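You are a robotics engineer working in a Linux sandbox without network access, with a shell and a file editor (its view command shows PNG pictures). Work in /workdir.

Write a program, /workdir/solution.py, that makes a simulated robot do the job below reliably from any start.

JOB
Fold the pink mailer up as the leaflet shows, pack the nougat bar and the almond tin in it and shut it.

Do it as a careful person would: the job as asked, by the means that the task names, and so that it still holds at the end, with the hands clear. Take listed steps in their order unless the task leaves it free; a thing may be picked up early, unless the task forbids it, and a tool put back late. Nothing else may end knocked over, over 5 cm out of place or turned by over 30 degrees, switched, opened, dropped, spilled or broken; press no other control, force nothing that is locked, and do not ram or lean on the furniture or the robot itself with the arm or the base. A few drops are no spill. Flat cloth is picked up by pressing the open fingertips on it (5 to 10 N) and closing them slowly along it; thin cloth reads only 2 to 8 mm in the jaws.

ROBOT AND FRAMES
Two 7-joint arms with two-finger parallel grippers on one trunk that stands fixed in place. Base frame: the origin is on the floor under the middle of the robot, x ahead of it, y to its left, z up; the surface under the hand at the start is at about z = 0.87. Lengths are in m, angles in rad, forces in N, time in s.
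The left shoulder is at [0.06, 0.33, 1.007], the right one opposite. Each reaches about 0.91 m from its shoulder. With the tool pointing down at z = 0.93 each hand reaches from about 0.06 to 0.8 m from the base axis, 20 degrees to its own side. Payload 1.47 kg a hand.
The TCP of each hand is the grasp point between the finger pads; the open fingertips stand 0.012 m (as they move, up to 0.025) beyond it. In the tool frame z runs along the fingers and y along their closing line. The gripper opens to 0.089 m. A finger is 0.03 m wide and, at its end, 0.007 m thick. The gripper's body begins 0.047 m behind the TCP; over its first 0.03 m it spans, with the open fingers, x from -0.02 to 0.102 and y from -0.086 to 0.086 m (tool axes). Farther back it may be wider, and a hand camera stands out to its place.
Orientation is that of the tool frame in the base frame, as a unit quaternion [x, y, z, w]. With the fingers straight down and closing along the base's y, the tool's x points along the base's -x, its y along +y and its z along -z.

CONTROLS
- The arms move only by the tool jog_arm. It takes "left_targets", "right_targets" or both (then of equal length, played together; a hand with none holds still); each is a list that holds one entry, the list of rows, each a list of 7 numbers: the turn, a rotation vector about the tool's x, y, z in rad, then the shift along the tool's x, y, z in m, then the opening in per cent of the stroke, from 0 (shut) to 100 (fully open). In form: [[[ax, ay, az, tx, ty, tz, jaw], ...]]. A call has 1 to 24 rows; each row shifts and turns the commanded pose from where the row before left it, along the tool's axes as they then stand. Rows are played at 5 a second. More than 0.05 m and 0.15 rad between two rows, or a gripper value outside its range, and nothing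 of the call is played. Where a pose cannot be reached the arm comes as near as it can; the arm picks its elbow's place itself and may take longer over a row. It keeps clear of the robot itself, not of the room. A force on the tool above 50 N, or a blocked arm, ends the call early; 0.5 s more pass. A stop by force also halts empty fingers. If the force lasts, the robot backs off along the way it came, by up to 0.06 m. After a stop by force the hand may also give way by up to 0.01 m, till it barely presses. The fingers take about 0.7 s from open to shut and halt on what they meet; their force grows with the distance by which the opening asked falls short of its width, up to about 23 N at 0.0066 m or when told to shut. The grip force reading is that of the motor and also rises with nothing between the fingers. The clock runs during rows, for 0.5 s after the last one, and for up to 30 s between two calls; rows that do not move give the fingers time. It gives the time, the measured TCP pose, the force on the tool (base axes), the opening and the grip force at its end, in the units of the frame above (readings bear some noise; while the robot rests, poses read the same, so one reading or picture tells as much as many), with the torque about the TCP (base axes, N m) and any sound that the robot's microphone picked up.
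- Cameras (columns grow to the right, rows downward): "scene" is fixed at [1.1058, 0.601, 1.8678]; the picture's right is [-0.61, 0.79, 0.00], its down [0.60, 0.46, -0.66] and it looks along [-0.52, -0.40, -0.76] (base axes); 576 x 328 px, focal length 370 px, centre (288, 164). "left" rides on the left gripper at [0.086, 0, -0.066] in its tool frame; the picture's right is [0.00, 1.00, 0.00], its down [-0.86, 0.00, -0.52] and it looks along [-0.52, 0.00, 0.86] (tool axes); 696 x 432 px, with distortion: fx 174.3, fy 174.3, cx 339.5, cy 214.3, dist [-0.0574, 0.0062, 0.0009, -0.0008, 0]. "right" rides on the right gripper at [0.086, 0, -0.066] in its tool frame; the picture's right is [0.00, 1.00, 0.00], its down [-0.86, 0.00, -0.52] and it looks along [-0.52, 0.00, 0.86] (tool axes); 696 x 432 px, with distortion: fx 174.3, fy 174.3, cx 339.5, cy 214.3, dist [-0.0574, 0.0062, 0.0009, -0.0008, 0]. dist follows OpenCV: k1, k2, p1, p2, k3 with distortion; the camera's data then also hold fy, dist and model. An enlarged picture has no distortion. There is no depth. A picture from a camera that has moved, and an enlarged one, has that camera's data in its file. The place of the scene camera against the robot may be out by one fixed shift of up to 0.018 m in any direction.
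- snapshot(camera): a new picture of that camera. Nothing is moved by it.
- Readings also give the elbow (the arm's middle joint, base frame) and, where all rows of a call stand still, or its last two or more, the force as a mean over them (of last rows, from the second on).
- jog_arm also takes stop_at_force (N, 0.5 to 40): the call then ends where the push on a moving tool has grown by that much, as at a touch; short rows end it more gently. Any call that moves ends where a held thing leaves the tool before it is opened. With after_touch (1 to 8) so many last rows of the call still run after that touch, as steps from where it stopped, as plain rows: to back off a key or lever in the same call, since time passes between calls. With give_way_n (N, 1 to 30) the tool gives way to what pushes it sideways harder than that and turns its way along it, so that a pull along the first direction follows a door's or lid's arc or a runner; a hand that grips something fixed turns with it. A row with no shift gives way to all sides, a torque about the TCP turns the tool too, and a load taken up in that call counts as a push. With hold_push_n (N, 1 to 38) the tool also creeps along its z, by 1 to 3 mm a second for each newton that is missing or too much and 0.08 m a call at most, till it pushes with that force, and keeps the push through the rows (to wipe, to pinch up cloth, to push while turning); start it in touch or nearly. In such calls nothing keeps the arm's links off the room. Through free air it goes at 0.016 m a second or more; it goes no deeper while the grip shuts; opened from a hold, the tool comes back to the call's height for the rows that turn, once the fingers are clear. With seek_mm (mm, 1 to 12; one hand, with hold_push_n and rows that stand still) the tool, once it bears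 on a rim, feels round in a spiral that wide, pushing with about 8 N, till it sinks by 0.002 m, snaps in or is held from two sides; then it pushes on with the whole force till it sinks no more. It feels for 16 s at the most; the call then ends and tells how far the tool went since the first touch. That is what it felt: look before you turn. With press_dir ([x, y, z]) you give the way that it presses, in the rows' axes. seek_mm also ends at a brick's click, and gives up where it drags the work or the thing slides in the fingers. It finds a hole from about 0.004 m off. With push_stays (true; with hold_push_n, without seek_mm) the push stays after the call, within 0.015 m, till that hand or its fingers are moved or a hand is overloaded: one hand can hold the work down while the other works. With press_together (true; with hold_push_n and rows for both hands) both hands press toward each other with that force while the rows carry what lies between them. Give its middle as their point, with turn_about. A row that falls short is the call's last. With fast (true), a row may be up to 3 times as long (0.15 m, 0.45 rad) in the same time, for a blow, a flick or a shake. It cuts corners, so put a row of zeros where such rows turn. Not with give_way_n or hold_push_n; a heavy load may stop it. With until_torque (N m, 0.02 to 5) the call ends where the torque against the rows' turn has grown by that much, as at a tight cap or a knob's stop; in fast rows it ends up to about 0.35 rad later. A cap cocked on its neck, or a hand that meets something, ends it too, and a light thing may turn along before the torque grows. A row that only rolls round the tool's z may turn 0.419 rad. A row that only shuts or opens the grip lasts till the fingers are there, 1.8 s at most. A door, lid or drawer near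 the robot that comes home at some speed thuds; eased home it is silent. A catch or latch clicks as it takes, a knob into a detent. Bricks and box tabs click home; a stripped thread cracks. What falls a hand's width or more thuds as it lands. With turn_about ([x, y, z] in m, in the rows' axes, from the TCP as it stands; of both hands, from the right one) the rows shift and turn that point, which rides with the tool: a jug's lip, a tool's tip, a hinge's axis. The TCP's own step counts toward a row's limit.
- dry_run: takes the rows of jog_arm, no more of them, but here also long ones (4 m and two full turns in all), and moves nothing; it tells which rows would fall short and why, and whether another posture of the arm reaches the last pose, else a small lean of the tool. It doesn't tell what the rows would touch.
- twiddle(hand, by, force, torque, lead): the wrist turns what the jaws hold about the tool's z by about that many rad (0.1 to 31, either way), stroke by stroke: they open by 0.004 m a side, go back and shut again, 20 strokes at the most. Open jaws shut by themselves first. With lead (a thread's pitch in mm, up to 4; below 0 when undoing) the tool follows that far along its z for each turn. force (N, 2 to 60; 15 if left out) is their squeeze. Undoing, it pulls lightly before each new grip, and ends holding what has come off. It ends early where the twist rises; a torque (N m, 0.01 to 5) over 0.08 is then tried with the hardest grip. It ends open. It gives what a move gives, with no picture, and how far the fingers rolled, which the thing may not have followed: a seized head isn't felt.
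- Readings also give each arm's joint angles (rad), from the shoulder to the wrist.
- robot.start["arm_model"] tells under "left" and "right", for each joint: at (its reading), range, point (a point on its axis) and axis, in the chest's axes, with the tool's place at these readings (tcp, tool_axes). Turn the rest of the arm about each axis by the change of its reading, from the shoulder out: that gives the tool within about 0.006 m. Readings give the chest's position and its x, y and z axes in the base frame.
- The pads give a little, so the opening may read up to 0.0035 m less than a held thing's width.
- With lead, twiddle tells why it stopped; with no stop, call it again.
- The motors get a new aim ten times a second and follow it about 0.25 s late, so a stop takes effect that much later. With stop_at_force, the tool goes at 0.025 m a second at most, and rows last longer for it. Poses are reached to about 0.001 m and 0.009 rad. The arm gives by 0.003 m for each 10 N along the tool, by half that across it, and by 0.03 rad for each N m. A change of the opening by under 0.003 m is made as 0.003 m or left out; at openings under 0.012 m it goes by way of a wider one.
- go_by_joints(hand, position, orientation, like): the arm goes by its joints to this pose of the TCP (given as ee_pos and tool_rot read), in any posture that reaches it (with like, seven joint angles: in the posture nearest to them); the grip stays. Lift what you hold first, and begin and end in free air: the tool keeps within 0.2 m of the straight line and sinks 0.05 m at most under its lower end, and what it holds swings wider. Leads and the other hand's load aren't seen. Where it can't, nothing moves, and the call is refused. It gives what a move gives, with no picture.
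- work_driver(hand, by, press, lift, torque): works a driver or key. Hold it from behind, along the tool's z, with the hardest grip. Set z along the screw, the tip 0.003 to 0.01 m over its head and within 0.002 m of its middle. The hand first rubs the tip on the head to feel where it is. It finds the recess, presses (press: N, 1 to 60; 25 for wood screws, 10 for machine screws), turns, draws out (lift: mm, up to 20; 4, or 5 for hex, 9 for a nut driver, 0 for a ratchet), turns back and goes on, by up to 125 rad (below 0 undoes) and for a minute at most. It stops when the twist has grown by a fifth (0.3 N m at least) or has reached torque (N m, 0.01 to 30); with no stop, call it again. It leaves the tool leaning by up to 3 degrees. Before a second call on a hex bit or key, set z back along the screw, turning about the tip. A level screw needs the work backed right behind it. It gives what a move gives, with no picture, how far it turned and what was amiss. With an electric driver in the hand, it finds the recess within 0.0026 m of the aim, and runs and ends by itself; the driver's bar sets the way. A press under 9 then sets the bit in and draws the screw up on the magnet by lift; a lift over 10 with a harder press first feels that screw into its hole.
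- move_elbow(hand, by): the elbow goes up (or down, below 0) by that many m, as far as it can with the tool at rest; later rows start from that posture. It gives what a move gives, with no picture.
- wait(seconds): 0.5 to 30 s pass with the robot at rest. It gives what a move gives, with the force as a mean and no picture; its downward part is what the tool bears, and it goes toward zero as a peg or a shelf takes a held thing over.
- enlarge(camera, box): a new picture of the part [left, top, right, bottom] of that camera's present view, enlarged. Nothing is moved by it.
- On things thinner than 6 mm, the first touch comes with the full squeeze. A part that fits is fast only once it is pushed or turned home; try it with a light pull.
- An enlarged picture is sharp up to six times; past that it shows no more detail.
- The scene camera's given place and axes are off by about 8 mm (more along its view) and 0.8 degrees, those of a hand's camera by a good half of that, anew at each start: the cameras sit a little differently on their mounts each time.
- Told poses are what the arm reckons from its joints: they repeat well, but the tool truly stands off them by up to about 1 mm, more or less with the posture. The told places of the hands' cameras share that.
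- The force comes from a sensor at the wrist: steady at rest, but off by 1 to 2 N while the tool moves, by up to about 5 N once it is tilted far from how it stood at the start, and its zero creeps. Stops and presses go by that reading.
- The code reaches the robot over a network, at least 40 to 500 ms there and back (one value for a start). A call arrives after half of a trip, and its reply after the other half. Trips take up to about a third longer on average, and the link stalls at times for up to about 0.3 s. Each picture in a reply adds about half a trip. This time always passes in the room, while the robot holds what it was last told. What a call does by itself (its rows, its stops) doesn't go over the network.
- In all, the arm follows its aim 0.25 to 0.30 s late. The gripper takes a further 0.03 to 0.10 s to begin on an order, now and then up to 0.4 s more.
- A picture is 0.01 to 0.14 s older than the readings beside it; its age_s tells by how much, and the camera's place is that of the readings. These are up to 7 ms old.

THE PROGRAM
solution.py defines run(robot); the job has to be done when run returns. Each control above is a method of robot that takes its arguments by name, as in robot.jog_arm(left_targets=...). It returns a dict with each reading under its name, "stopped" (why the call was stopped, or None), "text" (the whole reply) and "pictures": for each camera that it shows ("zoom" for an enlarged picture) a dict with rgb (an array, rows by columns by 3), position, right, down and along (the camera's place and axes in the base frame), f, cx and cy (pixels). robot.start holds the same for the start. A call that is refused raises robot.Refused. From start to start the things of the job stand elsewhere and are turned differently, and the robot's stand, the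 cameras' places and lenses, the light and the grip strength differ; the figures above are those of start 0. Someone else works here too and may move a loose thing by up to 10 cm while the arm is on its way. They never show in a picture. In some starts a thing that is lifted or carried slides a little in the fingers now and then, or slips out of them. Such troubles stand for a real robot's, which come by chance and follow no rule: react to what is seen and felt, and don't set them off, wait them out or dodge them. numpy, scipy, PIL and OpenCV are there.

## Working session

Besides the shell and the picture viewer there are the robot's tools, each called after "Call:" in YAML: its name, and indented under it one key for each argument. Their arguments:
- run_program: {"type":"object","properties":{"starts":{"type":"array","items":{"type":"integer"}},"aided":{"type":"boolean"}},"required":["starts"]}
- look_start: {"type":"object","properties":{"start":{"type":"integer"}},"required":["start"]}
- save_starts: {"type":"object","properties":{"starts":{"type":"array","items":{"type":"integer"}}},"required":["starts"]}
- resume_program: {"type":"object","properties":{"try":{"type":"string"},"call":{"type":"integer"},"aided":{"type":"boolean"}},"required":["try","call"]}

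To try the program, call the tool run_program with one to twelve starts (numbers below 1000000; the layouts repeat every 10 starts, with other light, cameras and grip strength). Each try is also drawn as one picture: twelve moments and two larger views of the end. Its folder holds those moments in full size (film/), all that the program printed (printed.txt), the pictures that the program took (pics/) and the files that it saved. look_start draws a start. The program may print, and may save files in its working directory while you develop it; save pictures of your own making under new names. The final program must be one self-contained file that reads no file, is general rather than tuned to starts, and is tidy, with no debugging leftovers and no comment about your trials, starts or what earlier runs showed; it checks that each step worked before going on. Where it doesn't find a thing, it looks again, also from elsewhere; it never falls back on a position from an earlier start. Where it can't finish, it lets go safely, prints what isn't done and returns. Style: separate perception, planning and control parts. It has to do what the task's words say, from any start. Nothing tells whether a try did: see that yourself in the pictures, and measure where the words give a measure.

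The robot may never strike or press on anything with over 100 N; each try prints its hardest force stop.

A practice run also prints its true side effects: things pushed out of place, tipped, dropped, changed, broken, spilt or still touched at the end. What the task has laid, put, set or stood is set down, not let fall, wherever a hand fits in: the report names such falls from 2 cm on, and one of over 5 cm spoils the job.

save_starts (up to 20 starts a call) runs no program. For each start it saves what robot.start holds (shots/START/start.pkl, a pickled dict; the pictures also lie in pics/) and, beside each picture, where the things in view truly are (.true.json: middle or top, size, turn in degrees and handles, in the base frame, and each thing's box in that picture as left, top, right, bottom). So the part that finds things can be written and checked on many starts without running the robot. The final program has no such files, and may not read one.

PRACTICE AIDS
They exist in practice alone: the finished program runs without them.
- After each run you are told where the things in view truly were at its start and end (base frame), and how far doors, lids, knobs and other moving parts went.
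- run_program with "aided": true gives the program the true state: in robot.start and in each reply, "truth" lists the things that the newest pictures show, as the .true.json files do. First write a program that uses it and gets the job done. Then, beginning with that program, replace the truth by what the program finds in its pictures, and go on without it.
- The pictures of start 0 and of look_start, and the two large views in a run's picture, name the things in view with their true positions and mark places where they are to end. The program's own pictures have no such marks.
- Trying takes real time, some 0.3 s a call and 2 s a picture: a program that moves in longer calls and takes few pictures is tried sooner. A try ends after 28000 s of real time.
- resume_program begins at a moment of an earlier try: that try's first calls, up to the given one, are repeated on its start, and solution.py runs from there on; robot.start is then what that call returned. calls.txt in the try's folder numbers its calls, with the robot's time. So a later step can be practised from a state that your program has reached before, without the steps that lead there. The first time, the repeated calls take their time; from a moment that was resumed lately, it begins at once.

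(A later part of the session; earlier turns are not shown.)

```bash
cd /workdir/dev; cat geom.py see.py
```

```text
import re
from collections import namedtuple
from contextlib import suppress

import cv2
import numpy as np
from scipy.spatial.transform import Rotation

MM = 0.001
UP = np.array([0.0, 0.0, 1.0])
TABLE_Z = 0.87


def unit(v):
    v = np.asarray(v, float)
    return v / np.linalg.norm(v)


def turn(axis, angle):
    """Rotation matrix for `angle` rad about the unit vector `axis`."""
    x, y, z = axis
    k = np.array([[0.0, -z, y], [z, 0.0, -x], [-y, x, 0.0]])
    return np.eye(3) + np.sin(angle) * k + (1.0 - np.cos(angle)) * k @ k


def rotvec(matrix):
    return Rotation.from_matrix(matrix).as_rotvec()


def from_rotvec(w):
    angle = np.linalg.norm(w)
    return np.eye(3) if angle < 1e-12 else turn(np.asarray(w) / angle, angle)


def wrap(angle):
    return (angle + np.pi) % (2.0 * np.pi) - np.pi


def heading(degrees):
    a = np.radians(degrees)
    return np.array([np.cos(a), np.sin(a), 0.0])


def tool_attitude(camera, lean=0.0, toward=0.0):
    """A tool that points down with its camera at heading `camera`, its top then leant
    by `lean` toward the heading `toward` (all in degrees)."""
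    x = heading(camera)
    upright = np.column_stack([x, np.cross(-UP, x), -UP])
    return turn(heading(toward + 90.0), np.radians(lean)) @ upright


class Pose:
    """A frame lying on the table: origin and yaw."""

    def __init__(self, x, y, z, yaw):
        self.origin = np.array([x, y, z], float)
        self.yaw = float(wrap(yaw))
        self.axes = turn(UP, self.yaw)

    def point(self, millimetres):
        return self.origin + np.asarray(millimetres, float) @ self.axes.T * MM

    def local(self, point):
        return (np.asarray(point) - self.origin) @ self.axes / MM

    def is_near(self, other, millimetres, degrees):
        return np.linalg.norm(self.local(other.origin)) < millimetres and abs(wrap(other.yaw - self.yaw)) < np.radians(degrees)


# ----------------------------------------------------------------------------------------
# The mailer. Millimetres in the blank's own frame: the origin is under the middle of the
# floor panel, y points toward the lid and x along the long walls.
# ----------------------------------------------------------------------------------------

CARD = 2.7
HALF_X, HALF_Y, WALL = 88.4, 56.5, 62.7
EAR_X, EAR_TIP = 85.0, 137.5
TOP_X, INNER_X, SIDE_TIP = 151.2, 158.3, 219.0
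LID_Y, TUCK_Y, TUCK_TIP = 119.2, 228.9, 287.0
WING_X, WING_TIP = 77.2, 131.0
SIDES = {'right': 1, 'left': -1}


class Panel:
    """A flat piece that hangs on `parent` by a crease through `pivot`; `out` points from
    the crease into the piece while the blank is flat."""

    def __init__(self, parent, pivot, out, outline):
        self.parent = parent
        self.pivot = np.array([*pivot, CARD / 2.0])
        self.out = np.array([*out, 0.0])
        self.axis = np.cross(self.out, UP)
        self.outline = np.array(outline, float)


def cut_blank():
    def both(half):
        return half + [(-x, y) for x, y in reversed(half)]

    notch = [(11.0 * np.cos(a), -LID_Y + 11.0 * np.sin(a)) for a in np.linspace(0, np.pi / 2, 4)[:3]]
    corner = [(52.5 + 20.0 * np.cos(a), 267.0 + 20.0 * np.sin(a)) for a in np.linspace(0, np.pi / 2, 5)]
    panels = {
        'floor': Panel(None, (0, 0), (0, 1), both([(HALF_X, -HALF_Y), (HALF_X, HALF_Y)])),
        'front': Panel('floor', (0, -HALF_Y), (0, -1), both([(EAR_X, -HALF_Y), (EAR_X, -LID_Y)] + notch)),
        'back': Panel('floor', (0, HALF_Y), (0, 1), both([(EAR_X, HALF_Y), (EAR_X, LID_Y)])),
        'lid': Panel('back', (0, LID_Y), (0, 1), both([(WING_X, LID_Y), (WING_X, TUCK_Y)])),
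        'tuck': Panel('lid', (0, TUCK_Y), (0, 1), both([(72.5, TUCK_Y)] + corner)),
    }
    ear = [(EAR_X, 59.5), (134.0, 59.5), (EAR_TIP, 63.0), (EAR_TIP, 101.0), (112.0, 116.0), (EAR_X, 117.5)]
    wing = [(WING_X, 121.5), (90.0, 124.5), (105.0, 133.0), (119.0, 149.0), (WING_TIP, 168.0),
            (WING_TIP, 203.0), (WING_X, 222.0)]
    inner = [(INNER_X, 54.5), (SIDE_TIP, 51.7), (SIDE_TIP, 41.0), (222.0, 40.0), (222.0, 20.0), (SIDE_TIP, 19.0)]
    inner += [(x, -y) for x, y in reversed(inner)]
    for side, s in SIDES.items():
        def strip(x0, y0, x1, y1):
            return [(s * x0, -y0), (s * x1, -y1), (s * x1, y1), (s * x0, y0)]

        panels[side + ' outer'] = Panel('floor', (s * HALF_X, 0), (s, 0), strip(HALF_X, 58.3, TOP_X, 58.3))
        panels[side + ' top'] = Panel(side + ' outer', (s * TOP_X, 0), (s, 0), strip(TOP_X, 54.5, INNER_X, 54.5))
        panels[side + ' inner'] = Panel(side + ' top', (s * INNER_X, 0), (s, 0), [(s * x, y) for x, y in inner])
        panels[side + ' wing'] = Panel('lid', (s * WING_X, 0), (s, 0), [(s * x, y) for x, y in wing])
        for wall, e in (('front', -1), ('back', 1)):
            panels[f'{side} {wall} ear'] = Panel(wall, (s * EAR_X, 0), (s, 0), [(s * x, e * y) for x, y in ear])
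    return panels


PANELS = cut_blank()


def fold(angles):
    """For each panel the (rotation, shift) that takes it from the flat blank to its place
    at these crease angles (degrees; creases not named are flat)."""
    placed = {'floor': (np.eye(3), np.zeros(3))}
    for name, panel in PANELS.items():
        if panel.parent:
            rot, shift = placed[panel.parent]
            own = turn(panel.axis, np.radians(angles.get(name, 0.0)))
            placed[name] = (rot @ own, rot @ (panel.pivot - own @ panel.pivot) + shift)
    return placed


Item = namedtuple('Item', 'name length width height hand')
BAR = Item('nougat bar', 115.0, 36.0, 19.0, 'right')
TIN = Item('almond tin', 55.0, 55.0, 20.0, 'left')


# ----------------------------------------------------------------------------------------
# The robot's shape
# ----------------------------------------------------------------------------------------

HANDS = ('left', 'right')
STROKE = 88.9
SHOULDER = {'left': np.array([0.06, 0.33, 1.007]), 'right': np.array([0.06, -0.33, 1.007])}


def bearing_of(hand, point):
    """The heading (rad) from a hand's shoulder to a point."""
    x, y, _ = point - SHOULDER[hand]
    return np.arctan2(y, x)


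def tip_length(opening):
    """How far the fingertips stand beyond the TCP at this opening (both in mm)."""
    return np.sqrt(55.0 ** 2 - (opening / 2.0 - 9.0) ** 2) - 29.8


class ArmModel:
    """Kinematics of one arm, from the robot's own description of its joints."""

    def __init__(self, start, hand):
        model = start['arm_model'][hand]
        chest, axes = np.array(start['chest position']), np.array(start['chest axes']).T
        self.zero = np.array(model['at'])
        self.limits = np.array(model['range'])
        self.points = np.array(model['point']) @ axes.T + chest
        self.axes = np.array([unit(a) for a in np.array(model['axis']) @ axes.T])
        self.tcp = axes @ np.array(model['tcp']) + chest
        self.attitude = Rotation.from_matrix(axes @ np.array(model['tool_axes']).T).as_matrix()

    def forward(self, joints):
        """TCP, tool attitude, and a point and the direction of each joint's axis."""
        rot, shift, points, axes = np.eye(3), np.zeros(3), [], []
        for point, axis, angle in zip(self.points, self.axes, joints - self.zero):
            points.append(rot @ point + shift)
            axes.append(rot @ axis)
            own = turn(axis, angle)
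            rot, shift = rot @ own, rot @ (point - own @ point) + shift
        return rot @ self.tcp + shift, rot @ self.attitude, np.array(points), np.array(axes)

    def inverse(self, position, attitude, joints, easy=None):
        """Joints near `joints` for this pose, drawn toward `easy`; None if out of reach."""
        joints = np.array(joints, float)
        for step in range(60):
            tcp, rot, points, axes = self.forward(joints)
            error = np.r_[position - tcp, 0.3 * rotvec(attitude @ rot.T)]
            settling = easy is None or step >= 20
            if settling and np.linalg.norm(error) < 3e-4:
                return joints
            jacobian = np.vstack([np.cross(axes, tcp - points).T, 0.3 * axes.T])
            solver = jacobian.T @ np.linalg.inv(jacobian @ jacobian.T + 1e-4 * np.eye(6))
            change = solver @ error
            if not settling:
                change += (np.eye(7) - solver @ jacobian) @ (0.3 * (easy - joints))
            change *= min(1.0, 0.4 / max(np.abs(change).max(), 1e-9))
            joints = np.clip(joints + change, self.limits[:, 0] + 0.05, self.limits[:, 1] - 0.05)
        return None

    def posture(self, position, attitude):
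        """The plain elbow-up posture for a pose, or None."""
        offset = position - self.points[0]
        bearing = np.arctan2(offset[1], offset[0])
        sense = np.sign(self.axes[0][2])
        roll = sense * wrap(bearing - twist_of(attitude))
        easy = np.array([sense * bearing, 0.2, 0.0, 1.5, 0.0, 1.4, np.clip(roll, -2.8, 2.8)])
        return self.inverse(position, attitude, easy, easy)


def swing_of(attitude):
    """The rotation vector that leans a tool pointing down into this attitude."""
    axis = np.cross(-UP, attitude[:, 2])
    size = np.linalg.norm(axis)
    return axis if size < 1e-9 else axis / size * np.arctan2(size, -attitude[2, 2])


def twist_of(attitude):
    """The heading (rad) of the tool's camera once the lean is taken out."""
    x = from_rotvec(swing_of(attitude)).T @ attitude[:, 0]
    return np.arctan2(x[1], x[0])


# ----------------------------------------------------------------------------------------
# Perception: pictures
# ----------------------------------------------------------------------------------------

GRIPPER_BALLS = ((0.0, 0.0, -72.0, 52.0), (0.0, 0.0, -120.0, 62.0), (0.0, 0.0, -180.0, 60.0), (0.0, 0.0, -240.0, 60.0))
CAMERA_BALL = (72.0, 0.0, -72.0, 42.0)


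def axes_of(picture):
    return Rotation.from_matrix(np.column_stack([picture[key] for key in ('right', 'down', 'along')])).as_matrix()


def distorted(lens, rays):
    """Pixels of rays that are given in a camera's axes."""
    x, y = (rays[..., k] / np.maximum(rays[..., 2], 1e-3) for k in (0, 1))
    if 'dist' in lens:
        k1, k2, p1, p2, k3 = lens['dist']
        r2 = np.minimum(x * x + y * y, 8.0)
        radial = 1.0 + r2 * (k1 + r2 * (k2 + r2 * k3))
        x, y = x * radial + 2.0 * p1 * x * y + p2 * (r2 + 2.0 * x * x), y * radial + p1 * (r2 + 2.0 * y * y) + 2.0 * p2 * x * y
    return np.stack([lens['f'] * x + lens['cx'], lens.get('fy', lens['f']) * y + lens['cy']], -1) - 0.5


def hand_balls(position, attitude, opening, whole):
    """Balls (x, y, z, radius) that cover a gripper; unless `whole`, what its own camera sees of it."""
    balls = [(0.0, side * (opening / 2.0 + out), along, radius) for side in (-1.0, 1.0)
             for out, along, radius in ((4.0, 10.0, 17.0), (8.0, -12.0, 21.0), (14.0, -38.0, 25.0))]
    balls = np.array(balls + (list(GRIPPER_BALLS) + [CAMERA_BALL] if whole else [GRIPPER_BALLS[0]])) * MM
    return np.c_[position + balls[:, :3] @ attitude.T, balls[:, 3]]


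def sample(image, pixels):
    flat = np.asarray(pixels, np.float32).reshape(-1, 2)
    rows = -(-len(flat) // 1024)
    padded = np.resize(flat, (rows, 1024, 2))
    values = cv2.remap(image, padded, None, cv2.INTER_LINEAR, borderMode=cv2.BORDER_REPLICATE)
    return values.reshape(rows * 1024, -1)[:len(flat)].reshape(np.shape(pixels)[:-1] + image.shape[2:])


class View:
    """A picture, the place of its camera, and the parts of the robot that may be in the way."""

    def __init__(self, picture, camera, tool, balls):
        self.picture, self.camera, self.tool, self.balls = picture, camera, tool, balls
        self.told = np.array(picture['position']), axes_of(picture)
        red, green, blue = cv2.split(cv2.GaussianBlur(np.asarray(picture['rgb'], np.float32), (0, 0), 0.9) + 12.0)
        self.chroma = red + blue - 2.0 * green
        self.magenta, self.blue, self.light = np.log(red * blue / green ** 2), np.log(blue / red), np.log(red + green)
        self.pink = np.clip((self.magenta - 0.08) / 0.12, 0.0, 1.0)
        self.correct(np.zeros(6))

    def correct(self, error):
        """Allows for the camera's error on its mount: a shift (mm) and a turn (degrees) in tool axes."""
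        self.position = self.told[0] + self.tool @ error[:3] * MM
        self.axes = from_rotvec(self.tool @ np.radians(error[3:])) @ self.told[1]

    def project(self, points):
        return distorted(self.picture, (points - self.position) @ self.axes)

    def votes(self):
        """1 where the picture is pink, -1 where it is not, and 0 on the robot and round the rim."""
        votes = 2.0 * self.pink - 1.0
        for *centre, radius in self.balls:
            way = np.array(centre) - self.position
            if way @ self.axes[:, 2] > radius:
                first = unit(np.cross(way, self.axes[:, 0]))
                ring = [centre + radius * turn(unit(way), angle) @ first for angle in np.arange(0.0, 6.2, 0.4)]
                cv2.fillConvexPoly(votes, self.project(np.array(ring)).clip(-5000, 5000).astype(np.int32), 0.0)
        votes[[0, -1]], votes[:, [0, -1]] = 0.0, 0.0
        return votes

    def shows(self, points):
        """Which points lie in the picture and are not behind the robot."""
        pixels = self.project(points)
        inside = np.all((pixels > 3.0) & (pixels < np.array(self.pink.shape[::-1]) - 4.0), -1)
        rays, centres = points - self.position, self.balls[:, :3] - self.position
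        part = np.clip(rays @ centres.T / np.sum(rays ** 2, -1)[..., None], 0.0, 1.0)
        misses = np.linalg.norm(part[..., None] * rays[..., None, :] - centres, axis=-1) > self.balls[:, 3]
        return inside & misses.all(-1) & (rays @ self.axes[:, 2] > 0.02)


# ----------------------------------------------------------------------------------------
# Perception: the mailer, by fitting the edges of its panels to the pictures
# ----------------------------------------------------------------------------------------

NAMES = list(PANELS)
LEEWAY = {'back': 3.0, 'lid': 8.0, 'tuck': 2.0}
Shape = namedtuple('Shape', 'box angles')


def panel_samples():
    """Points along the panels' outlines with their outward directions and, on a crease, the panel
    that turns about it; points on the panels' faces; and each panel as half planes."""
    edges, faces, planes = [], [], np.zeros((len(NAMES), 16, 3))
    for index, (name, panel) in enumerate(PANELS.items()):
        corners = panel.outline
        for first, last in zip(corners, np.roll(corners, -1, 0)):
            length = np.linalg.norm(last - first)
            out = np.array([last[1] - first[1], first[0] - last[0]]) / length
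            out *= np.sign(out @ (first - corners.mean(0)))
            for part in (np.arange(int(length / 9.0)) + 0.5) / max(int(length / 9.0), 1):
                point = first + (last - first) * part
                creases = [k for k, (other, piece) in enumerate(PANELS.items()) if piece.parent and name in (other, piece.parent)
                           and abs((point - piece.pivot[:2]) @ piece.out[:2]) < 0.1]
< truncated lines 335-378 >
...ows]


class Outline:
    """The edges of a shape that one view shows. A crease is an edge only from outside, and when it is bent."""

    def __init__(self, view, shape):
        placing = frames(shape)
        rows, flat = in_sight(view, placing, EDGES)
        creases = EDGES[rows, 5].astype(int)
        bends = np.array([shape.angles.get(name, 0.0) for name in NAMES])[creases]
        sharp = (creases < 0) | (np.where(flat[:, 2] > 0.0, -bends, bends) > 50.0)
        rows, self.flat = rows[sharp], flat[sharp]
        self.view, self.panels, self.out = view, EDGES[rows, 0].astype(int), np.c_[EDGES[rows, 3:5], np.zeros(len(rows))]
        self.pixels = self.project(placing)
        tangents = self.project(placing, np.cross(UP, self.out)) - self.pixels
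        self.lengths = np.linalg.norm(tangents, axis=1)
        self.tangents = tangents / self.lengths[:, None]
        normals = self.tangents[:, ::-1] * [1.0, -1.0]
        self.normals = normals * np.sign(np.sum(normals * (self.project(placing, self.out) - self.pixels), 1))[:, None]
        self.scales = view.picture['f'] * MM / np.linalg.norm(in_space(placing, self.panels, self.flat) - view.position, axis=1)

    def project(self, placing, offset=0.0):
        return self.view.project(in_space(placing, self.panels, self.flat + offset))

    def match(self, slack):
        """For each edge point, how far (mm) outward the picture has an edge, and how clear (0 to 1)
        that is; edges count the less, the further they lie beyond `slack` mm."""
        if not len(self.pixels):
            return np.zeros(0), np.zeros(0)
        reach = int(np.ceil(2.2 * slack * self.scales.max())) + 3
        across = np.arange(-reach, reach + 1.0)
        lines = self.pixels[:, None] + across[:, None] * self.normals[:, None]
        chroma = np.mean([sample(self.view.chroma, lines + along * self.tangents[:, None]) for along in (-2.0, 0.0, 2.0)], 0)
        drop = (chroma[:, :-2] - chroma[:, 2:]) / (np.maximum(chroma[:, :-2], chroma[:, 2:]).clip(0.0) + 20.0)
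        strength = np.maximum(drop, -0.5 * drop) * sample(self.view.pink, lines[:, :-2] - self.normals[:, None])
        before, peak, after = strength[:, :-2], strength[:, 1:-1], strength[:, 2:]
        offsets = (across[2:-2] + 0.5 * (after - before) / np.maximum(2.0 * peak - before - after, 1e-6)) / self.scales[:, None]
        clarity = np.where((peak >= before) & (peak > after), peak ** 2 / (peak ** 2 + 0.12 ** 2), 0.0)
        clarity = clarity * np.exp(-0.5 * np.minimum(offsets / slack, 9.0) ** 2)
        best = np.arange(len(clarity)), clarity.argmax(1)
        return offsets[best], clarity[best]


def agreement(views, shape, slack):
    """How well a shape fits: edges that are there count for it, missing edges and faces against it.
    Also gives the share of its edges that are there."""
    score, found, length = 0.0, 0.0, 1e-6
    for view in views:
        outline = Outline(view, shape)
        weights, (_, clarity) = outline.lengths / outline.scales, outline.match(slack)
        placing = frames(shape)
        rows, flat = in_sight(view, placing, FACES)
        faces = sample(view.pink, view.project(in_space(placing, FACES[rows, 0].astype(int), flat))) if len(rows) else np.zeros(0)
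        score += weights @ (clarity - 0.3) - 0.7 * np.sum(1.0 - faces)
        found, length = found + weights @ clarity, length + weights.sum()
    return score, found / length


def changed(shape, creases, change):
    """A shape shifted (mm), turned and with these creases bent further (degrees)."""
    box = Pose(*(shape.box.origin + [change[0] * MM, change[1] * MM, 0.0]), shape.box.yaw + np.radians(change[2]))
    return Shape(box, {**shape.angles, **{name: shape.angles.get(name, 0.0) + more for name, more in zip(creases, change[3:])}})


def edge_equations(view, shape, creases, slack):
    """An outline, the offsets of the picture's edges from it, their weights, and how the offsets go with the shape."""
    outline = Outline(view, shape)
    offsets, clarity = outline.match(slack)
    moves = [outline.project(frames(changed(shape, creases, 0.1 * step))) for step in np.eye(3 + len(creases))]
    return outline, offsets, clarity ** 2 * outline.lengths / outline.scales, edge_slopes(outline, moves)


def edge_slopes(outline, moves):
    return np.column_stack([np.sum((pixels - outline.pixels) * outline.normals, 1) / outline.scales / 0.1 for pixels in moves])


def refine(views, shape, leeway, slacks=(6.0, 4.0, 2.5, 1.5, 1.5)):
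    """Draws a shape onto the edges near it. `leeway` tells how far (degrees) each crease may be off."""
    creases = list(leeway)
    stiffness = np.diag(2.0 / np.array([10.0, 10.0, 4.0, *leeway.values()]) ** 2)
    total = np.zeros(len(stiffness))
    for slack in slacks:
        normal, pull = stiffness * slack, -stiffness @ total * slack
        for view in views:
            _, offsets, weights, slopes = edge_equations(view, shape, creases, slack)
            normal, pull = normal + slopes.T @ (weights[:, None] * slopes), pull + slopes.T @ (weights * offsets)
        change = np.linalg.solve(normal, pull)
        shape, total = changed(shape, creases, change), total + change
    return shape


def telltales(view, shape):
    """Points (mm, the box's frame) that should look pink, and points beside the outline that should not."""
    placing, outline = frames(shape), Outline(view, shape)
    covered = np.zeros(view.pink.shape, np.float32)
    for index, panel in enumerate(PANELS.values()):
        corners = in_space(placing, [index] * len(panel.outline), np.c_[panel.outline, np.zeros(len(panel.outline))])
        cv2.fillPoly(covered, [view.project(corners).clip(-5000, 5000).astype(np.int32)], 1.0)
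    inside, outside = (in_space(placing, outline.panels, outline.flat + reach * outline.out) for reach in (-9.0, 9.0))
    free = sample(covered, view.project(outside)) < 0.5 if len(outside) else []
    return shape.box.local(inside[free][::2]), shape.box.local(outside[free][::2])


def search(views, shape, reach, turns):
    """The place that best covers the pink, up to `reach` mm from the shape's and at one of these turns (degrees)."""
    grid = np.arange(-reach, reach + 1.0, 10.0) * MM
    origins = shape.box.origin + np.stack(np.meshgrid(grid, grid, [0.0]), -1).reshape(-1, 3)
    scores = np.zeros((len(turns), len(origins)))
    for view in views:
        votes = view.votes()
        for sign, points in zip((1.0, -1.0), telltales(view, shape)):
            for row, angle in zip(scores, turns if len(points) else ()):
                offsets = points @ turn(UP, shape.box.yaw + np.radians(angle)).T * MM
                row += sign * sample(votes, view.project(origins[:, None] + offsets)).sum(1)
    row, column = np.unravel_index(scores.argmax(), scores.shape)
    return Shape(Pose(*origins[column], shape.box.yaw + np.radians(turns[row])), shape.angles)


def coverage(views, shape):
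    """The share of a shape's telltales that look as they should, less the share that do not."""
    votes = [sign * sample(view.votes(), view.project(shape.box.point(points)))
             for view in views for sign, points in zip((1.0, -1.0), telltales(view, shape)) if len(points)]
    return np.concatenate(votes + [np.zeros(4)]).mean()


def sweep(views, shape, crease, low, high):
    """The shape with this crease at the angle that fits best; of like angles, the one expected."""
    expected = shape.angles.get(crease, 0.0)
    angles = np.append(np.arange(low, high + 1.0, 4.0), expected)
    shapes = [Shape(shape.box, {**shape.angles, crease: angle}) for angle in angles]
    scores = [agreement(views, trial, 3.0)[0] for trial in shapes] - 1.5 * np.tanh(np.abs(angles - expected) / 20.0)
    return shapes[int(np.argmax(scores))]


def fit_mailer(views, shape, outcomes, swept, locked):
    """The mailer as the views show it. It was last seen as `shape`, and may since have been moved or have
    come to one of the `outcomes`; the creases in `swept` may stand at any angle, those `locked` are known."""
    def settled(trial):
        return refine(views, trial, {name: LEEWAY.get(name, 5.0) for name in trial.angles if name not in locked})

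    def best(trials):
        scores = [agreement(views, trial, 2.5)[0] for trial in trials]
        return trials[int(np.argmax(np.array(scores) - 1.5 * np.arange(len(scores))))]

    def with_lid(trial):
        lid = trial.angles.get('lid')
        return trial if lid is None else sweep(views, trial, 'lid', lid - 28.0, lid + 28.0)

    guesses = [{**shape.angles, **outcome} for outcome in [*outcomes, {}]]
    first = Shape(shape.box, guesses[0])
    elsewhere = search(views, first, 120.0, np.arange(-40.0, 41.0, 8.0))
    places = [first] if elsewhere.box.is_near(first.box, 11.0, 5.0) else [first, elsewhere]
    box = best([settled(with_lid(place)) for place in places]).box
    shape = best([settled(with_lid(Shape(box, angles))) for angles in guesses])
    for crease in swept:
        shape = sweep(views, shape, crease, -60.0 if crease == 'lid' else -44.0, 116.0)
    return settled(shape)


def calibrate(views, shape):
    """The place of the flat blank and the error of each hand's camera, from views of many sides."""
    stiffness = np.diag(1.0 / np.array([50.0, 50.0, 10.0] + 2 * ([3.0] * 3 + [0.3] * 3)) ** 2)
    total = np.zeros(15)
    for slack in (8.0, 6.0, 4.0, 2.5, 1.5, 1.2, 1.2):
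        normal, pull = stiffness.copy(), -stiffness @ total
        for view in views:
            first = 3 + 6 * HANDS.index(view.camera)
            view.correct(total[first:first + 6])
            outline, offsets, weights, own = edge_equations(view, shape, [], slack)
            moves = []
            for step in np.eye(6):
                view.correct(total[first:first + 6] + 0.1 * step)
                moves.append(outline.project(frames(shape)))
            slopes = np.zeros((len(offsets), 15))
            slopes[:, :3], slopes[:, first:first + 6] = own, edge_slopes(outline, moves)
            normal, pull = normal + slopes.T @ (weights[:, None] * slopes), pull + slopes.T @ (weights * offsets)
        change = np.linalg.solve(normal, pull)
        shape, total = changed(shape, [], change), total + change
    return shape, dict(zip(HANDS, total[3:].reshape(2, 6)))


# ----------------------------------------------------------------------------------------
# Perception: the bar and the tin, by the print on their tops
# ----------------------------------------------------------------------------------------


def square(half, step):
    line = np.arange(-int(half / step), int(half / step) + 1) * step
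    return np.meshgrid(line, line)


def patch_mean(image, patch):
    return cv2.filter2D(image, -1, (patch / patch.sum()).astype(np.float32), borderType=cv2.BORDER_REPLICATE)


def bar_likeness(view, pixels, step):
    """A light label between two blue ends."""
    x, y = square(58.0, step)
    blue, light = np.clip((sample(view.blue, pixels) - np.median(view.blue)) / 0.6, 0.0, 1.0), sample(view.light, pixels)
    label, flanks = ((np.abs(x) < 43.0) & rows for rows in (np.abs(y) < 17.0, np.abs(np.abs(y) - 20.5) < 3.5))
    ends = [(np.abs(x - side * 49.5) < 6.5) & (np.abs(y) < 17.0) for side in (-1.0, 1.0)]
    contrast = sum(np.tanh(patch_mean(light, label) - patch_mean(light, other)) for other in (flanks, ends[0] | ends[1]))
    return (np.minimum(*(patch_mean(blue, end) for end in ends)) - patch_mean(blue, label)) * (0.7 + 0.3 * contrast)


def tin_likeness(view, pixels, step):
    """A red disc that stands out from what is round it on all sides."""
    x, y = square(34.0, step)
    red, radius, bearing = np.clip(sample(view.magenta, pixels), -0.3, 1.5), np.hypot(x, y), np.arctan2(y, x)
    sectors = [np.cos(bearing - middle) > 0.7 for middle in np.arange(6) * np.pi / 3.0]
    rim = np.abs(radius - 25.0 - 1.5 * step) < 1.5 * step + 0.5
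    steps_down = [patch_mean(red, (radius < 24.5) & (radius > 14.0) & sector) - patch_mean(red, rim & sector) for sector in sectors]
    return np.minimum(1.5 * np.min(steps_down, 0), np.mean(steps_down, 0))


LIKENESS = {BAR: bar_likeness, TIN: tin_likeness}


def spot_item(item, view, near, reach, step, turns):
    """What is most like an item, up to `reach` mm from `near` and at one of these turns from it, and how like."""
    x, y = square(reach + item.length / 2.0, step)
    best = None, -np.inf
    for angle in turns if item is BAR else [0.0]:
        frame = Pose(*near.origin, near.yaw + np.radians(angle))
        points = frame.point(np.stack([x, y, np.full_like(x, item.height)], -1))
        likeness = np.where(np.hypot(x, y) <= reach, LIKENESS[item](view, view.project(points), step), -np.inf)
        at = np.unravel_index(likeness.argmax(), likeness.shape)
        if likeness[at] > best[1]:
            best = Pose(*frame.point([x[at], y[at], 0.0]), frame.yaw), likeness[at]
    return best


def best_sighting(item, views, near, reach):
    """Where the views show an item, up to `reach` mm from `near`, or None."""
    for view in views:
        rough, _ = spot_item(item, view, near, reach, 4.0, np.arange(0.0, 180.0, 8.0))
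        spot, likeness = spot_item(item, view, rough, 10.0, 1.0, np.arange(-8.0, 8.1, 1.0))
        if likeness > 0.3:
            return spot
    return None


class Eyes:
    """Takes the pictures, and allows for how the hands' cameras sit on their mounts."""

    def __init__(self, robot, hands):
        self.robot, self.hands = robot, hands
        self.lenses = {hand: robot.start['pictures'][hand] for hand in HANDS}
        self.errors = {camera: np.zeros(6) for camera in (*HANDS, 'scene')}
        self.mounts = {}
        for hand, picture in self.lenses.items():
            position, attitude = hands.pose(hand)
            self.mounts[hand] = (np.array(picture['position']) - position) @ attitude, attitude.T @ axes_of(picture)

    def view(self, picture, camera):
        balls = np.vstack([hand_balls(*self.hands.pose(hand), self.hands.opening(hand), hand != camera) for hand in HANDS])
        view = View(picture, camera, self.hands.pose(camera)[1] if camera in HANDS else np.eye(3), balls)
        view.correct(self.errors[camera])
        return view

    def snapshot(self, camera):
        return self.view(self.robot.snapshot(camera=camera)['pictures'][camera], camera)

    def photograph(self, hand, points):
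        """An enlarged picture that holds these points."""
        position, attitude = self.hands.pose(hand)
        offset, axes = self.mounts[hand]
        pixels = distorted(self.lenses[hand], ((points - position) @ attitude - offset) @ axes)
        height, width = self.lenses[hand]['rgb'].shape[:2]
        left, top = np.clip(pixels.min(0) - 16.0, 0.0, [width - 60, height - 60])
        right, bottom = np.clip(pixels.max(0) + 16.0, [left + 59, top + 59], [width, height])
        return self.view(self.robot.enlarge(camera=hand, box=[int(left), int(top), int(right), int(bottom)])['pictures']['zoom'], hand)
```

```bash
cd /workdir/dev; sed -n 104,155p see.py; cat plan.py
```

```text
                point = first + (last - first) * part
                creases = [k for k, (other, piece) in enumerate(PANELS.items()) if piece.parent and name in (other, piece.parent)
                           and abs((point - piece.pivot[:2]) @ piece.out[:2]) < 0.1]
                edges.append((index, *point, *out, creases[0] if creases else -1))
        hull = cv2.convexHull(corners.astype(np.float32))[:, 0].astype(float)
        for k, (first, last) in enumerate(zip(hull, np.roll(hull, -1, 0))):
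            out = unit([last[1] - first[1], first[0] - last[0]])
            out *= np.sign(out @ (first - hull.mean(0)))
            planes[index, k] = *out, -out @ first
        low, high = corners.min(0) + 5.0, corners.max(0) - 5.0
        grid = [np.linspace(a, b, 1 + int(abs(b - a) / 16.0)) for a, b in zip(low, high)]
        faces += [(index, x, y) for x in grid[0] for y in grid[1] if np.all(planes[index, :len(hull)] @ (x, y, 1.0) < -3.0)]
    return np.array(edges), np.array(faces), planes


EDGES, FACES, HALF_PLANES = panel_samples()


def frames(shape):
    """Rotation and shift (mm) from each panel's flat place to the base frame."""
    rots, shifts = (np.array(column) for column in zip(*fold(shape.angles).values()))
    return shape.box.axes @ rots, shifts @ shape.box.axes.T + shape.box.origin / MM


def in_space(placing, panels, points):
    return (np.einsum('nij,nj->ni', placing[0][panels], points) + placing[1][panels]) * MM


def outline_points(shape):
    return in_space(frames(shape), EDGES[:, 0].astype(int), np.c_[EDGES[:, 1:3], np.zeros(len(EDGES))])


def in_sight(view, placing, samples):
    """Of these samples, those that the view shows: their rows, and their flat points on the face that is seen."""
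    rots, shifts = placing
    panels = samples[:, 0].astype(int)
    eyes = np.einsum('pji,pj->pi', rots, view.position / MM - shifts) - CARD / 2.0 * UP
    flat = np.c_[samples[:, 1:3], CARD * (eyes[panels, 2] > 0.0)]
    points = in_space(placing, panels, flat)
    distances = np.linalg.norm(points - view.position, axis=1) / MM
    local = np.einsum('pji,npj->npi', rots, points[:, None] / MM - shifts) - CARD / 2.0 * UP
    part = eyes[:, 2] / (eyes[:, 2] - local[..., 2] + 1e-9)
    hits = eyes[:, :2] + part[..., None] * (local[..., :2] - eyes[:, :2])
    within = (np.einsum('npi,pki->npk', hits, HALF_PLANES[..., :2]) + HALF_PLANES[..., 2]).max(-1) < 0.0
    hidden = within & (part > 0.0) & (part < 1.0 - 0.8 / distances[:, None]) & (panels[:, None] != np.arange(len(NAMES)))
    rows = np.flatnonzero(~hidden.any(1) & (np.abs(eyes[panels, 2]) > 0.1 * distances) & view.shows(points))
    return rows, flat[rows]


class Outline:
    """The edges of a shape that one view shows. A crease is an edge only from outside, and when it is bent."""



# ----------------------------------------------------------------------------------------
# Planning: where the fingers go. A waypoint is (TCP, attitude, opening); those planned
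# here are in the blank's frame and in millimetres.
# ----------------------------------------------------------------------------------------

ALONG, LIDWARD = np.array([1.0, 0.0, 0.0]), np.array([0.0, 1.0, 0.0])
WALLS = {'front': -1.0, 'back': 1.0}
CREASE_S = 6.0
TIP_CORNERS = np.array([(x * width, y * thick, -back) for x in (-1, 1) for y in (-1, 1)
                        for width, thick, back in ((16.0, 6.5, 0.0), (8.0, 13.5, 8.0))])


def stance(point, attitude, opening, finger=None):
    """The waypoint that has the middle between the fingertips at `point`; with `finger`, a
    direction, the tip of the pad on that side instead."""
    offset = np.array([0.0, 0.0, tip_length(opening)])
    if finger is not None:
        offset[1] = np.sign(attitude[:, 1] @ finger) * opening / 2.0
    return np.asarray(point, float) - attitude @ offset, attitude, opening


def against(point, normal, attitude):
    """The shut fingertips just touching a surface, their middle over `point`."""
    return stance(point - (TIP_CORNERS @ attitude.T @ normal).min() * normal, attitude, 0.0)


def touching(point, normal, attitude):
    """The shut fingertips just touching a surface, their foremost corner at `point`."""
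    corners = TIP_CORNERS @ attitude.T
    depth = corners @ normal
    foremost = np.average(corners, 0, np.exp((depth.min() - depth) / 1.5))
    return stance(point - foremost + (foremost @ normal - depth.min()) * normal, attitude, 0.0)


def moved(waypoint, offset):
    return waypoint[0] + offset, *waypoint[1:]


def on_panel(name, angles, flat_point):
    """Where a point of the flat blank lies once its panel is folded."""
    rot, shift = fold(angles)[name]
    return rot @ np.asarray(flat_point, float) + shift


def behind(name, angles, flat_point, attitude, gap=0.0):
    """The shut fingertips `gap` off a point of a panel's outer face."""
    normal = -fold(angles)[name][0][:, 2]
    return against(on_panel(name, angles, [*flat_point, -gap]), normal, attitude)


def pushed_to(name, angles, tcp, attitude):
    """The angle to which shut fingertips at this pose have pushed a panel from behind."""
    panel = PANELS[name]
    rot, shift = fold(angles)[panel.parent]
    corners = (stance(np.zeros(3), attitude, 0.0)[0] * -1.0 + tcp + TIP_CORNERS @ attitude.T - shift) @ rot - panel.pivot
    out, up = corners @ panel.out, corners[:, 2]
    return np.degrees(np.max(np.arctan2(up, out) + np.arcsin(CARD / 2.0 / np.hypot(out, up))))


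def steps(first, last, size):
    """Values from `first` (left out) to `last`, no more than `size` apart."""
    return np.linspace(first, last, int(np.ceil(abs(last - first) / size)) + 1)[1:]


def between(first, last, turn_by, part):
    return Pose(*(first.origin + (last.origin - first.origin) * part), first.yaw + turn_by * part)


# --- sliding the flat blank under a fingertip of each hand

BLANK_MIDDLE, DRAG_RADIUS = 45.0 * LIDWARD, 125.0
DRAG_LINES = ((np.zeros(3), 0.0), (BLANK_MIDDLE, 90.0))
SHIFT_FOLLOWS, TURN_FOLLOWS = 0.85, 0.62
MAX_SHIFT, MAX_TURN, MAX_SKEW = 0.17, 95.0, 55.0


def reaching(hand, places):
    """A tool attitude (base frame) that reaches all these places on the table."""
    offsets = np.array(places) - SHOULDER[hand]
    bearing = np.degrees(np.arctan2(offsets[:, 1].mean(), offsets[:, 0].mean()))
    lean = np.clip((np.linalg.norm(offsets[:, :2], axis=1).max() - 0.65) * 170.0, 0.0, 22.0)
    return tool_attitude(bearing, lean, bearing + 180.0)


def plan_stroke(blank, goal):
    """Each hand's track (base frame) for one stroke toward `goal`. The blank is first brought to the goal's
    place, where it has room, and turned there. It follows the fingers only in part, so they stand on two
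    opposite arms of its cross, where they meet no slit as they creep; and they stay nearly abreast."""
    far = np.linalg.norm(goal.point(BLANK_MIDDLE) - blank.point(BLANK_MIDDLE)) > 0.06
    wanted = 0.0 if far else np.clip(np.degrees(wrap(goal.yaw - blank.yaw)) / TURN_FOLLOWS, -MAX_TURN, MAX_TURN)
    for turn_by in wanted * np.linspace(1.0, 0.0, 11):
        lead = np.degrees(blank.yaw) + turn_by * TURN_FOLLOWS / 2.0
        skew, pivot = min((((lead + line) % 180.0 - 90.0, pivot) for pivot, line in DRAG_LINES), key=lambda entry: abs(entry[0]))
        if abs(skew) + abs(turn_by) / 2.0 <= MAX_SKEW:
            break
    turned = Pose(*blank.origin, blank.yaw + np.radians(turn_by * TURN_FOLLOWS))
    middle = blank.point(pivot + CARD * UP)
    shift = (goal.point(BLANK_MIDDLE + CARD * UP) - turned.axes @ (BLANK_MIDDLE - pivot) * MM - middle) / SHIFT_FOLLOWS
    shift *= min(1.0, MAX_SHIFT / max(np.linalg.norm(shift), MM))
    middle = middle - shift * (1.0 - SHIFT_FOLLOWS) / 2.0
    parts = np.linspace(0.0, 1.0, 2 + int(abs(turn_by) / 5.0))
    return {hand: [middle + shift * part + DRAG_RADIUS * MM * heading(side + skew + turn_by * (part - 0.5)) for part in parts]
            for hand, side in (('left', 90.0), ('right', -90.0))}


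def drag_stance(place, attitude, height):
    """The waypoint (base frame) with the shut fingertips `height` over a place."""
    tcp, _, opening = against(place / MM + height * UP, UP, attitude)
    return tcp * MM, attitude, opening


def viewpoint(hand, target, roll):
    """The waypoint (base frame) from which a hand's camera, rolled by so much, looks down on `target`."""
    bearing = np.degrees(bearing_of(hand, target))
    attitude = tool_attitude(bearing + roll, 18.0, bearing + 180.0)
    return target - attitude @ [0.03, 0.0, 0.33], attitude, None


# --- the long walls: each is pried off the table by the free edge of its last panel

WORK_X = -32.0
FREE_EDGE = {'front': ('front', -LID_Y), 'back': ('tuck', TUCK_TIP)}


def floor_stance(wall):
    """Holding the floor down, out of the way of this wall."""
    away = -90.0 * WALLS[wall]
    return against(np.array([WORK_X, -15.0 * WALLS[wall], CARD]), UP, tool_attitude(away, 20.0, away))


def lid_stance():
    """Holding the flat lid down while the tuck flap is pried up."""
    return against(np.array([WORK_X, 160.0, CARD]), UP, tool_attitude(-120.0, 25.0, -65.0))


def from_wall(wall, lean):
    return tool_attitude(180.0, lean, 90.0 * WALLS[wall])


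def pry_stance(wall, angle, gap=0.0):
    """The face of one pad on the free edge, whose panel is raised by `angle`."""
    name, edge = FREE_EDGE[wall]
    point = on_panel(name, {name: angle}, [WORK_X, edge + gap * WALLS[wall], 0.0])
    return stance(point, from_wall(wall, 5.0), 50.0, WALLS[wall] * LIDWARD)


def scoop_stance(wall, angle, overlap):
    """One pad as a ramp under the free edge, `overlap` in from it."""
    point = on_panel(wall, {wall: angle}, [WORK_X, FREE_EDGE[wall][1] - overlap * WALLS[wall], 0.0])
    point[2] = max(point[2], 6.0)
    return stance(point, from_wall(wall, 38.0), 44.0, WALLS[wall] * LIDWARD)


def wall_stance(wall, angle, radius, lean=48.0, gap=0.0):
    """The shut fingertips behind a long wall, `radius` from its crease."""
    return behind(wall, {wall: angle}, (WORK_X, WALLS[wall] * (HALF_Y + radius)), from_wall(wall, lean), gap)


# --- the front wall as a handle

HANDLE_X = 52.0


def handle_stance(side, opening):
    """Astride the upright front wall, at the end that leaves this side of the box free."""
    return stance([-SIDES[side] * HANDLE_X, -HALF_Y, 32.0], tool_attitude(90.0 + 90.0 * SIDES[side]), opening)


def carried(held, position, attitude):
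    """Where the box is when the hand that holds it at `held` has come to this pose (base frame)."""
    yaw = twist_of(attitude) - twist_of(held[1])
    return Pose(*(position - turn(UP, yaw) @ held[0] * MM)[:2], TABLE_Z, yaw)


def tilted(waypoint, side, angle):
    """A waypoint that rides with the blank as this side is raised about the far side's edge."""
    pivot, rot = -SIDES[side] * SIDE_TIP * ALONG, turn(-SIDES[side] * LIDWARD, np.radians(angle))
    return pivot + rot @ (waypoint[0] - pivot), rot @ waypoint[1], waypoint[2]


# --- ears and side walls


def from_side(side, lean, azimuth=0.0, twist=0.0):
    """A tool that comes from this side of the box, its camera to the front; `azimuth` swings its
    top toward the lid, and `twist` its camera toward the box."""
    toward = azimuth if side == 'right' else 180.0 - azimuth
    return tool_attitude(-90.0 - twist * SIDES[side], lean, toward)


def ear_stance(side, wall, walls, angle, gap=0.0):
    """The shut fingertips behind an ear. The back ear is first reached under the lid's wing."""
    name = f'{side} {wall} ear'
    part = np.interp(angle, (25.0, 105.0), (0.0, 1.0))
    first, last = ((24.0, 12.0, 0.0),) * 2 if wall == 'front' else ((50.0, 5.0, 50.0), (24.0, -12.0, 5.0))
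    point = SIDES[side] * (EAR_X + 39.0), WALLS[wall] * (HALF_Y + 30.0)
    return behind(name, {**walls, name: angle}, point, from_side(side, *np.average([first, last], 0, [1.0 - part, part])), gap)


def chain_stance(side, angle):
    """The shut fingertips under the whole side piece, which is raised by `angle`."""
    name = side + ' outer'
    attitude = from_side(side, np.interp(angle, (30.0, 90.0), (45.0, 33.0)), 0.0, np.interp(angle, (30.0, 90.0), (45.0, 5.0)))
    return behind(name, {name: angle}, (SIDES[side] * (HALF_X + np.interp(angle, (20.0, 60.0), (118.0, 112.0))), -15.0), attitude)


def roll_stance(side, x, z, lean, opening):
    """Astride the side wall, with the tip of the inner pad at (x, z)."""
    return stance([SIDES[side] * x, 0.0, z], from_side(side, lean), opening, -SIDES[side] * ALONG)


ROLL_X, RIM = 84.85, 65.5
ROLL_OVER = ((98.0, 114.0, 32.0, 20.0), (82.0, 116.0, 29.0, 38.0), (65.0, 111.0, 26.0, 54.0), (50.0, 100.0, 22.0, 64.0),
             (39.0, 85.0, 18.0, 64.0), (34.0, 68.0, 15.0, 61.0))
ROLL_AGAIN = ((105.0, 84.0, 38.0, 66.0), (80.0, 78.0, 36.0, 66.0), (58.0, 78.0, 28.0, 66.0), (34.0, 68.0, 15.0, 61.0))
ROLL_IN = ((37.0, 51.0, 12.0, 56.0), (46.5, 37.5, 8.0, 45.0), (58.5, 30.0, 3.0, 32.0), (68.0, 28.5, -2.0, 22.5))


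def nudge_stance(side, lean_of_lid):
    """Behind a lid wing, as if the lid stood on an upright back wall and leant back by so much."""
    return behind(side + ' wing', {'back': 90.0, 'lid': -lean_of_lid}, (SIDES[side] * 116.0, 185.0), from_side(side, 50.0, 5.0, 50.0))


def astride_roll(side, height, opening, lean=0.0):
    return stance([SIDES[side] * ROLL_X, 0.0, height], from_side(side, lean), opening)


def roll_top_stance(side):
    return stance([SIDES[side] * (ROLL_X - 1.0), 0.0, RIM], from_side(side, 0.0), 0.0)


# --- the lid's wings

TRAY = {'front': 90.0, 'back': 89.0,
        **{f'{side} {part}': 90.0 for side in SIDES for part in ('outer', 'top', 'inner', 'front ear', 'back ear')}}
LID_GIVE = {0.0: 6.0, 35.0: 18.0, 100.0: 16.0, 135.0: 5.0, 156.0: -5.0}
WING_TOOL = {30.0: (58.0, 38.0, 40.0), 80.0: (48.0, 15.0, 40.0), 125.0: (33.0, -10.0, 5.0)}


def wing_stance(side, lid, angle, gap=0.0):
    """A corner of the shut fingertips behind a wing, low down where it has little lever on the lid.
    The lid, at rest at the angle `lid`, still gives way to the push."""
    name = side + ' wing'
    attitude = from_side(side, *[np.interp(angle, list(WING_TOOL), column) for column in zip(*WING_TOOL.values())])
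    angles = {**TRAY, 'lid': lid + (0.0 if gap else np.interp(angle, list(LID_GIVE), list(LID_GIVE.values()))), name: angle}
    point = on_panel(name, angles, [SIDES[side] * (WING_X + 28.0), LID_Y + 24.0, -gap])
    return touching(point, -fold(angles)[name][0][:, 2], attitude)


# --- packing: the bar goes along the front wall, the tin behind it

GRIP_HEIGHT = 5.0
BAR_Y = -29.0
SET_PLACE = {BAR: (-3.0, 180.0), TIN: (22.0, -90.0)}
WAY_IN = {BAR: (-200.0, -40.0, 0.0), TIN: (160.0, -90.0, 0.0)}


def grip_frame(item, spot):
    """The frame in which a hand takes an item: across the bar, its camera away from the robot."""
    bearing = bearing_of(item.hand, spot.origin)
    return Pose(*spot.origin, bearing + wrap(2.0 * (spot.yaw - bearing)) / 2.0 if item is BAR else 0.0)


def grip_stance(opening, height=0.0):
    """Astride an item, in the frame of the spot where it lies."""
    return stance([0.0, 0.0, GRIP_HEIGHT + height], tool_attitude(0.0), opening)


def holding_stance(item, height):
    return *grip_stance(item.width, height)[:2], None


def drawing_stance(inner_y, height=0.0):
    """One pad just outside the front wall, the other inside the box at `inner_y`."""
    outer_y = -HALF_Y - 4.0
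    return stance([0.0, (inner_y + outer_y) / 2.0, CARD + 8.0 + height], tool_attitude(180.0), inner_y - outer_y)


# --- the tuck flap and the lid

LID_X = -28.0
LID_LENGTH = TUCK_Y - LID_Y
PIN_LEAN = 14.0


def pin_stance():
    """Both open fingertips on the outer edge of the right side wall, clear of the lid."""
    attitude = tool_attitude(0.0, PIN_LEAN, 0.0)
    return stance(np.array([HALF_X + CARD / 2.0, 0.0, RIM]) + 11.5 * attitude[:, 0], attitude, 60.0)


def from_front(lean):
    return tool_attitude(180.0, lean, -90.0)


def tuck_stance(lid, tuck, opening, depth=28.0):
    """Astride the tuck flap, with the fingertips `depth` in from its free edge."""
    point = on_panel('tuck', {**TRAY, 'lid': lid, 'tuck': tuck}, [LID_X, TUCK_TIP - depth, CARD / 2.0])
    return stance(point, from_front(TRAY['back'] - 90.0 + lid + tuck), opening)


def lid_point(lid, inset):
    return on_panel('lid', {**TRAY, 'lid': lid}, [LID_X, TUCK_Y - inset, 0.0])


def closing_stance(lid, inset, lean, opening):
    """The back finger on the lid, `inset` from the tuck flap's crease."""
    return stance(lid_point(lid, inset), from_front(lean), opening, LIDWARD)


def tucking_stance(lid, tuck):
    """The back finger on the lid and the front one holding the tuck flap bent in."""
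    chord = lid_point(lid, 36.0) - on_panel('tuck', {**TRAY, 'lid': lid, 'tuck': tuck}, [LID_X, TUCK_Y + 35.0, 0.0])
    return closing_stance(lid, 36.0, np.degrees(np.arctan2(chord[2], chord[1])), np.linalg.norm(chord))


def swinging_stance(lid):
    """The shut fingertips behind the lid, near the tuck flap's crease."""
    return behind('lid', {**TRAY, 'lid': lid}, (LID_X, TUCK_Y - 22.0), from_front(np.interp(lid, (-30.0, 20.0), (-22.0, -42.0))))


def straddling_stance(lid):
    """The back finger on the lid and the front one well over the tuck flap."""
    return closing_stance(lid, np.interp(lid, (0.0, 45.0), (28.0, 36.0)), np.interp(lid, (10.0, 45.0), (-46.0, -18.0)), 86.0)


TUCKING = ((45.0, 66.0), (46.0, 78.0), (47.0, 90.0), (49.0, 103.0), (52.0, 116.0))
ENTERING = ((56.0, 117.0), (60.0, 116.0), (63.0, 115.0), (66.0, 112.0))
```

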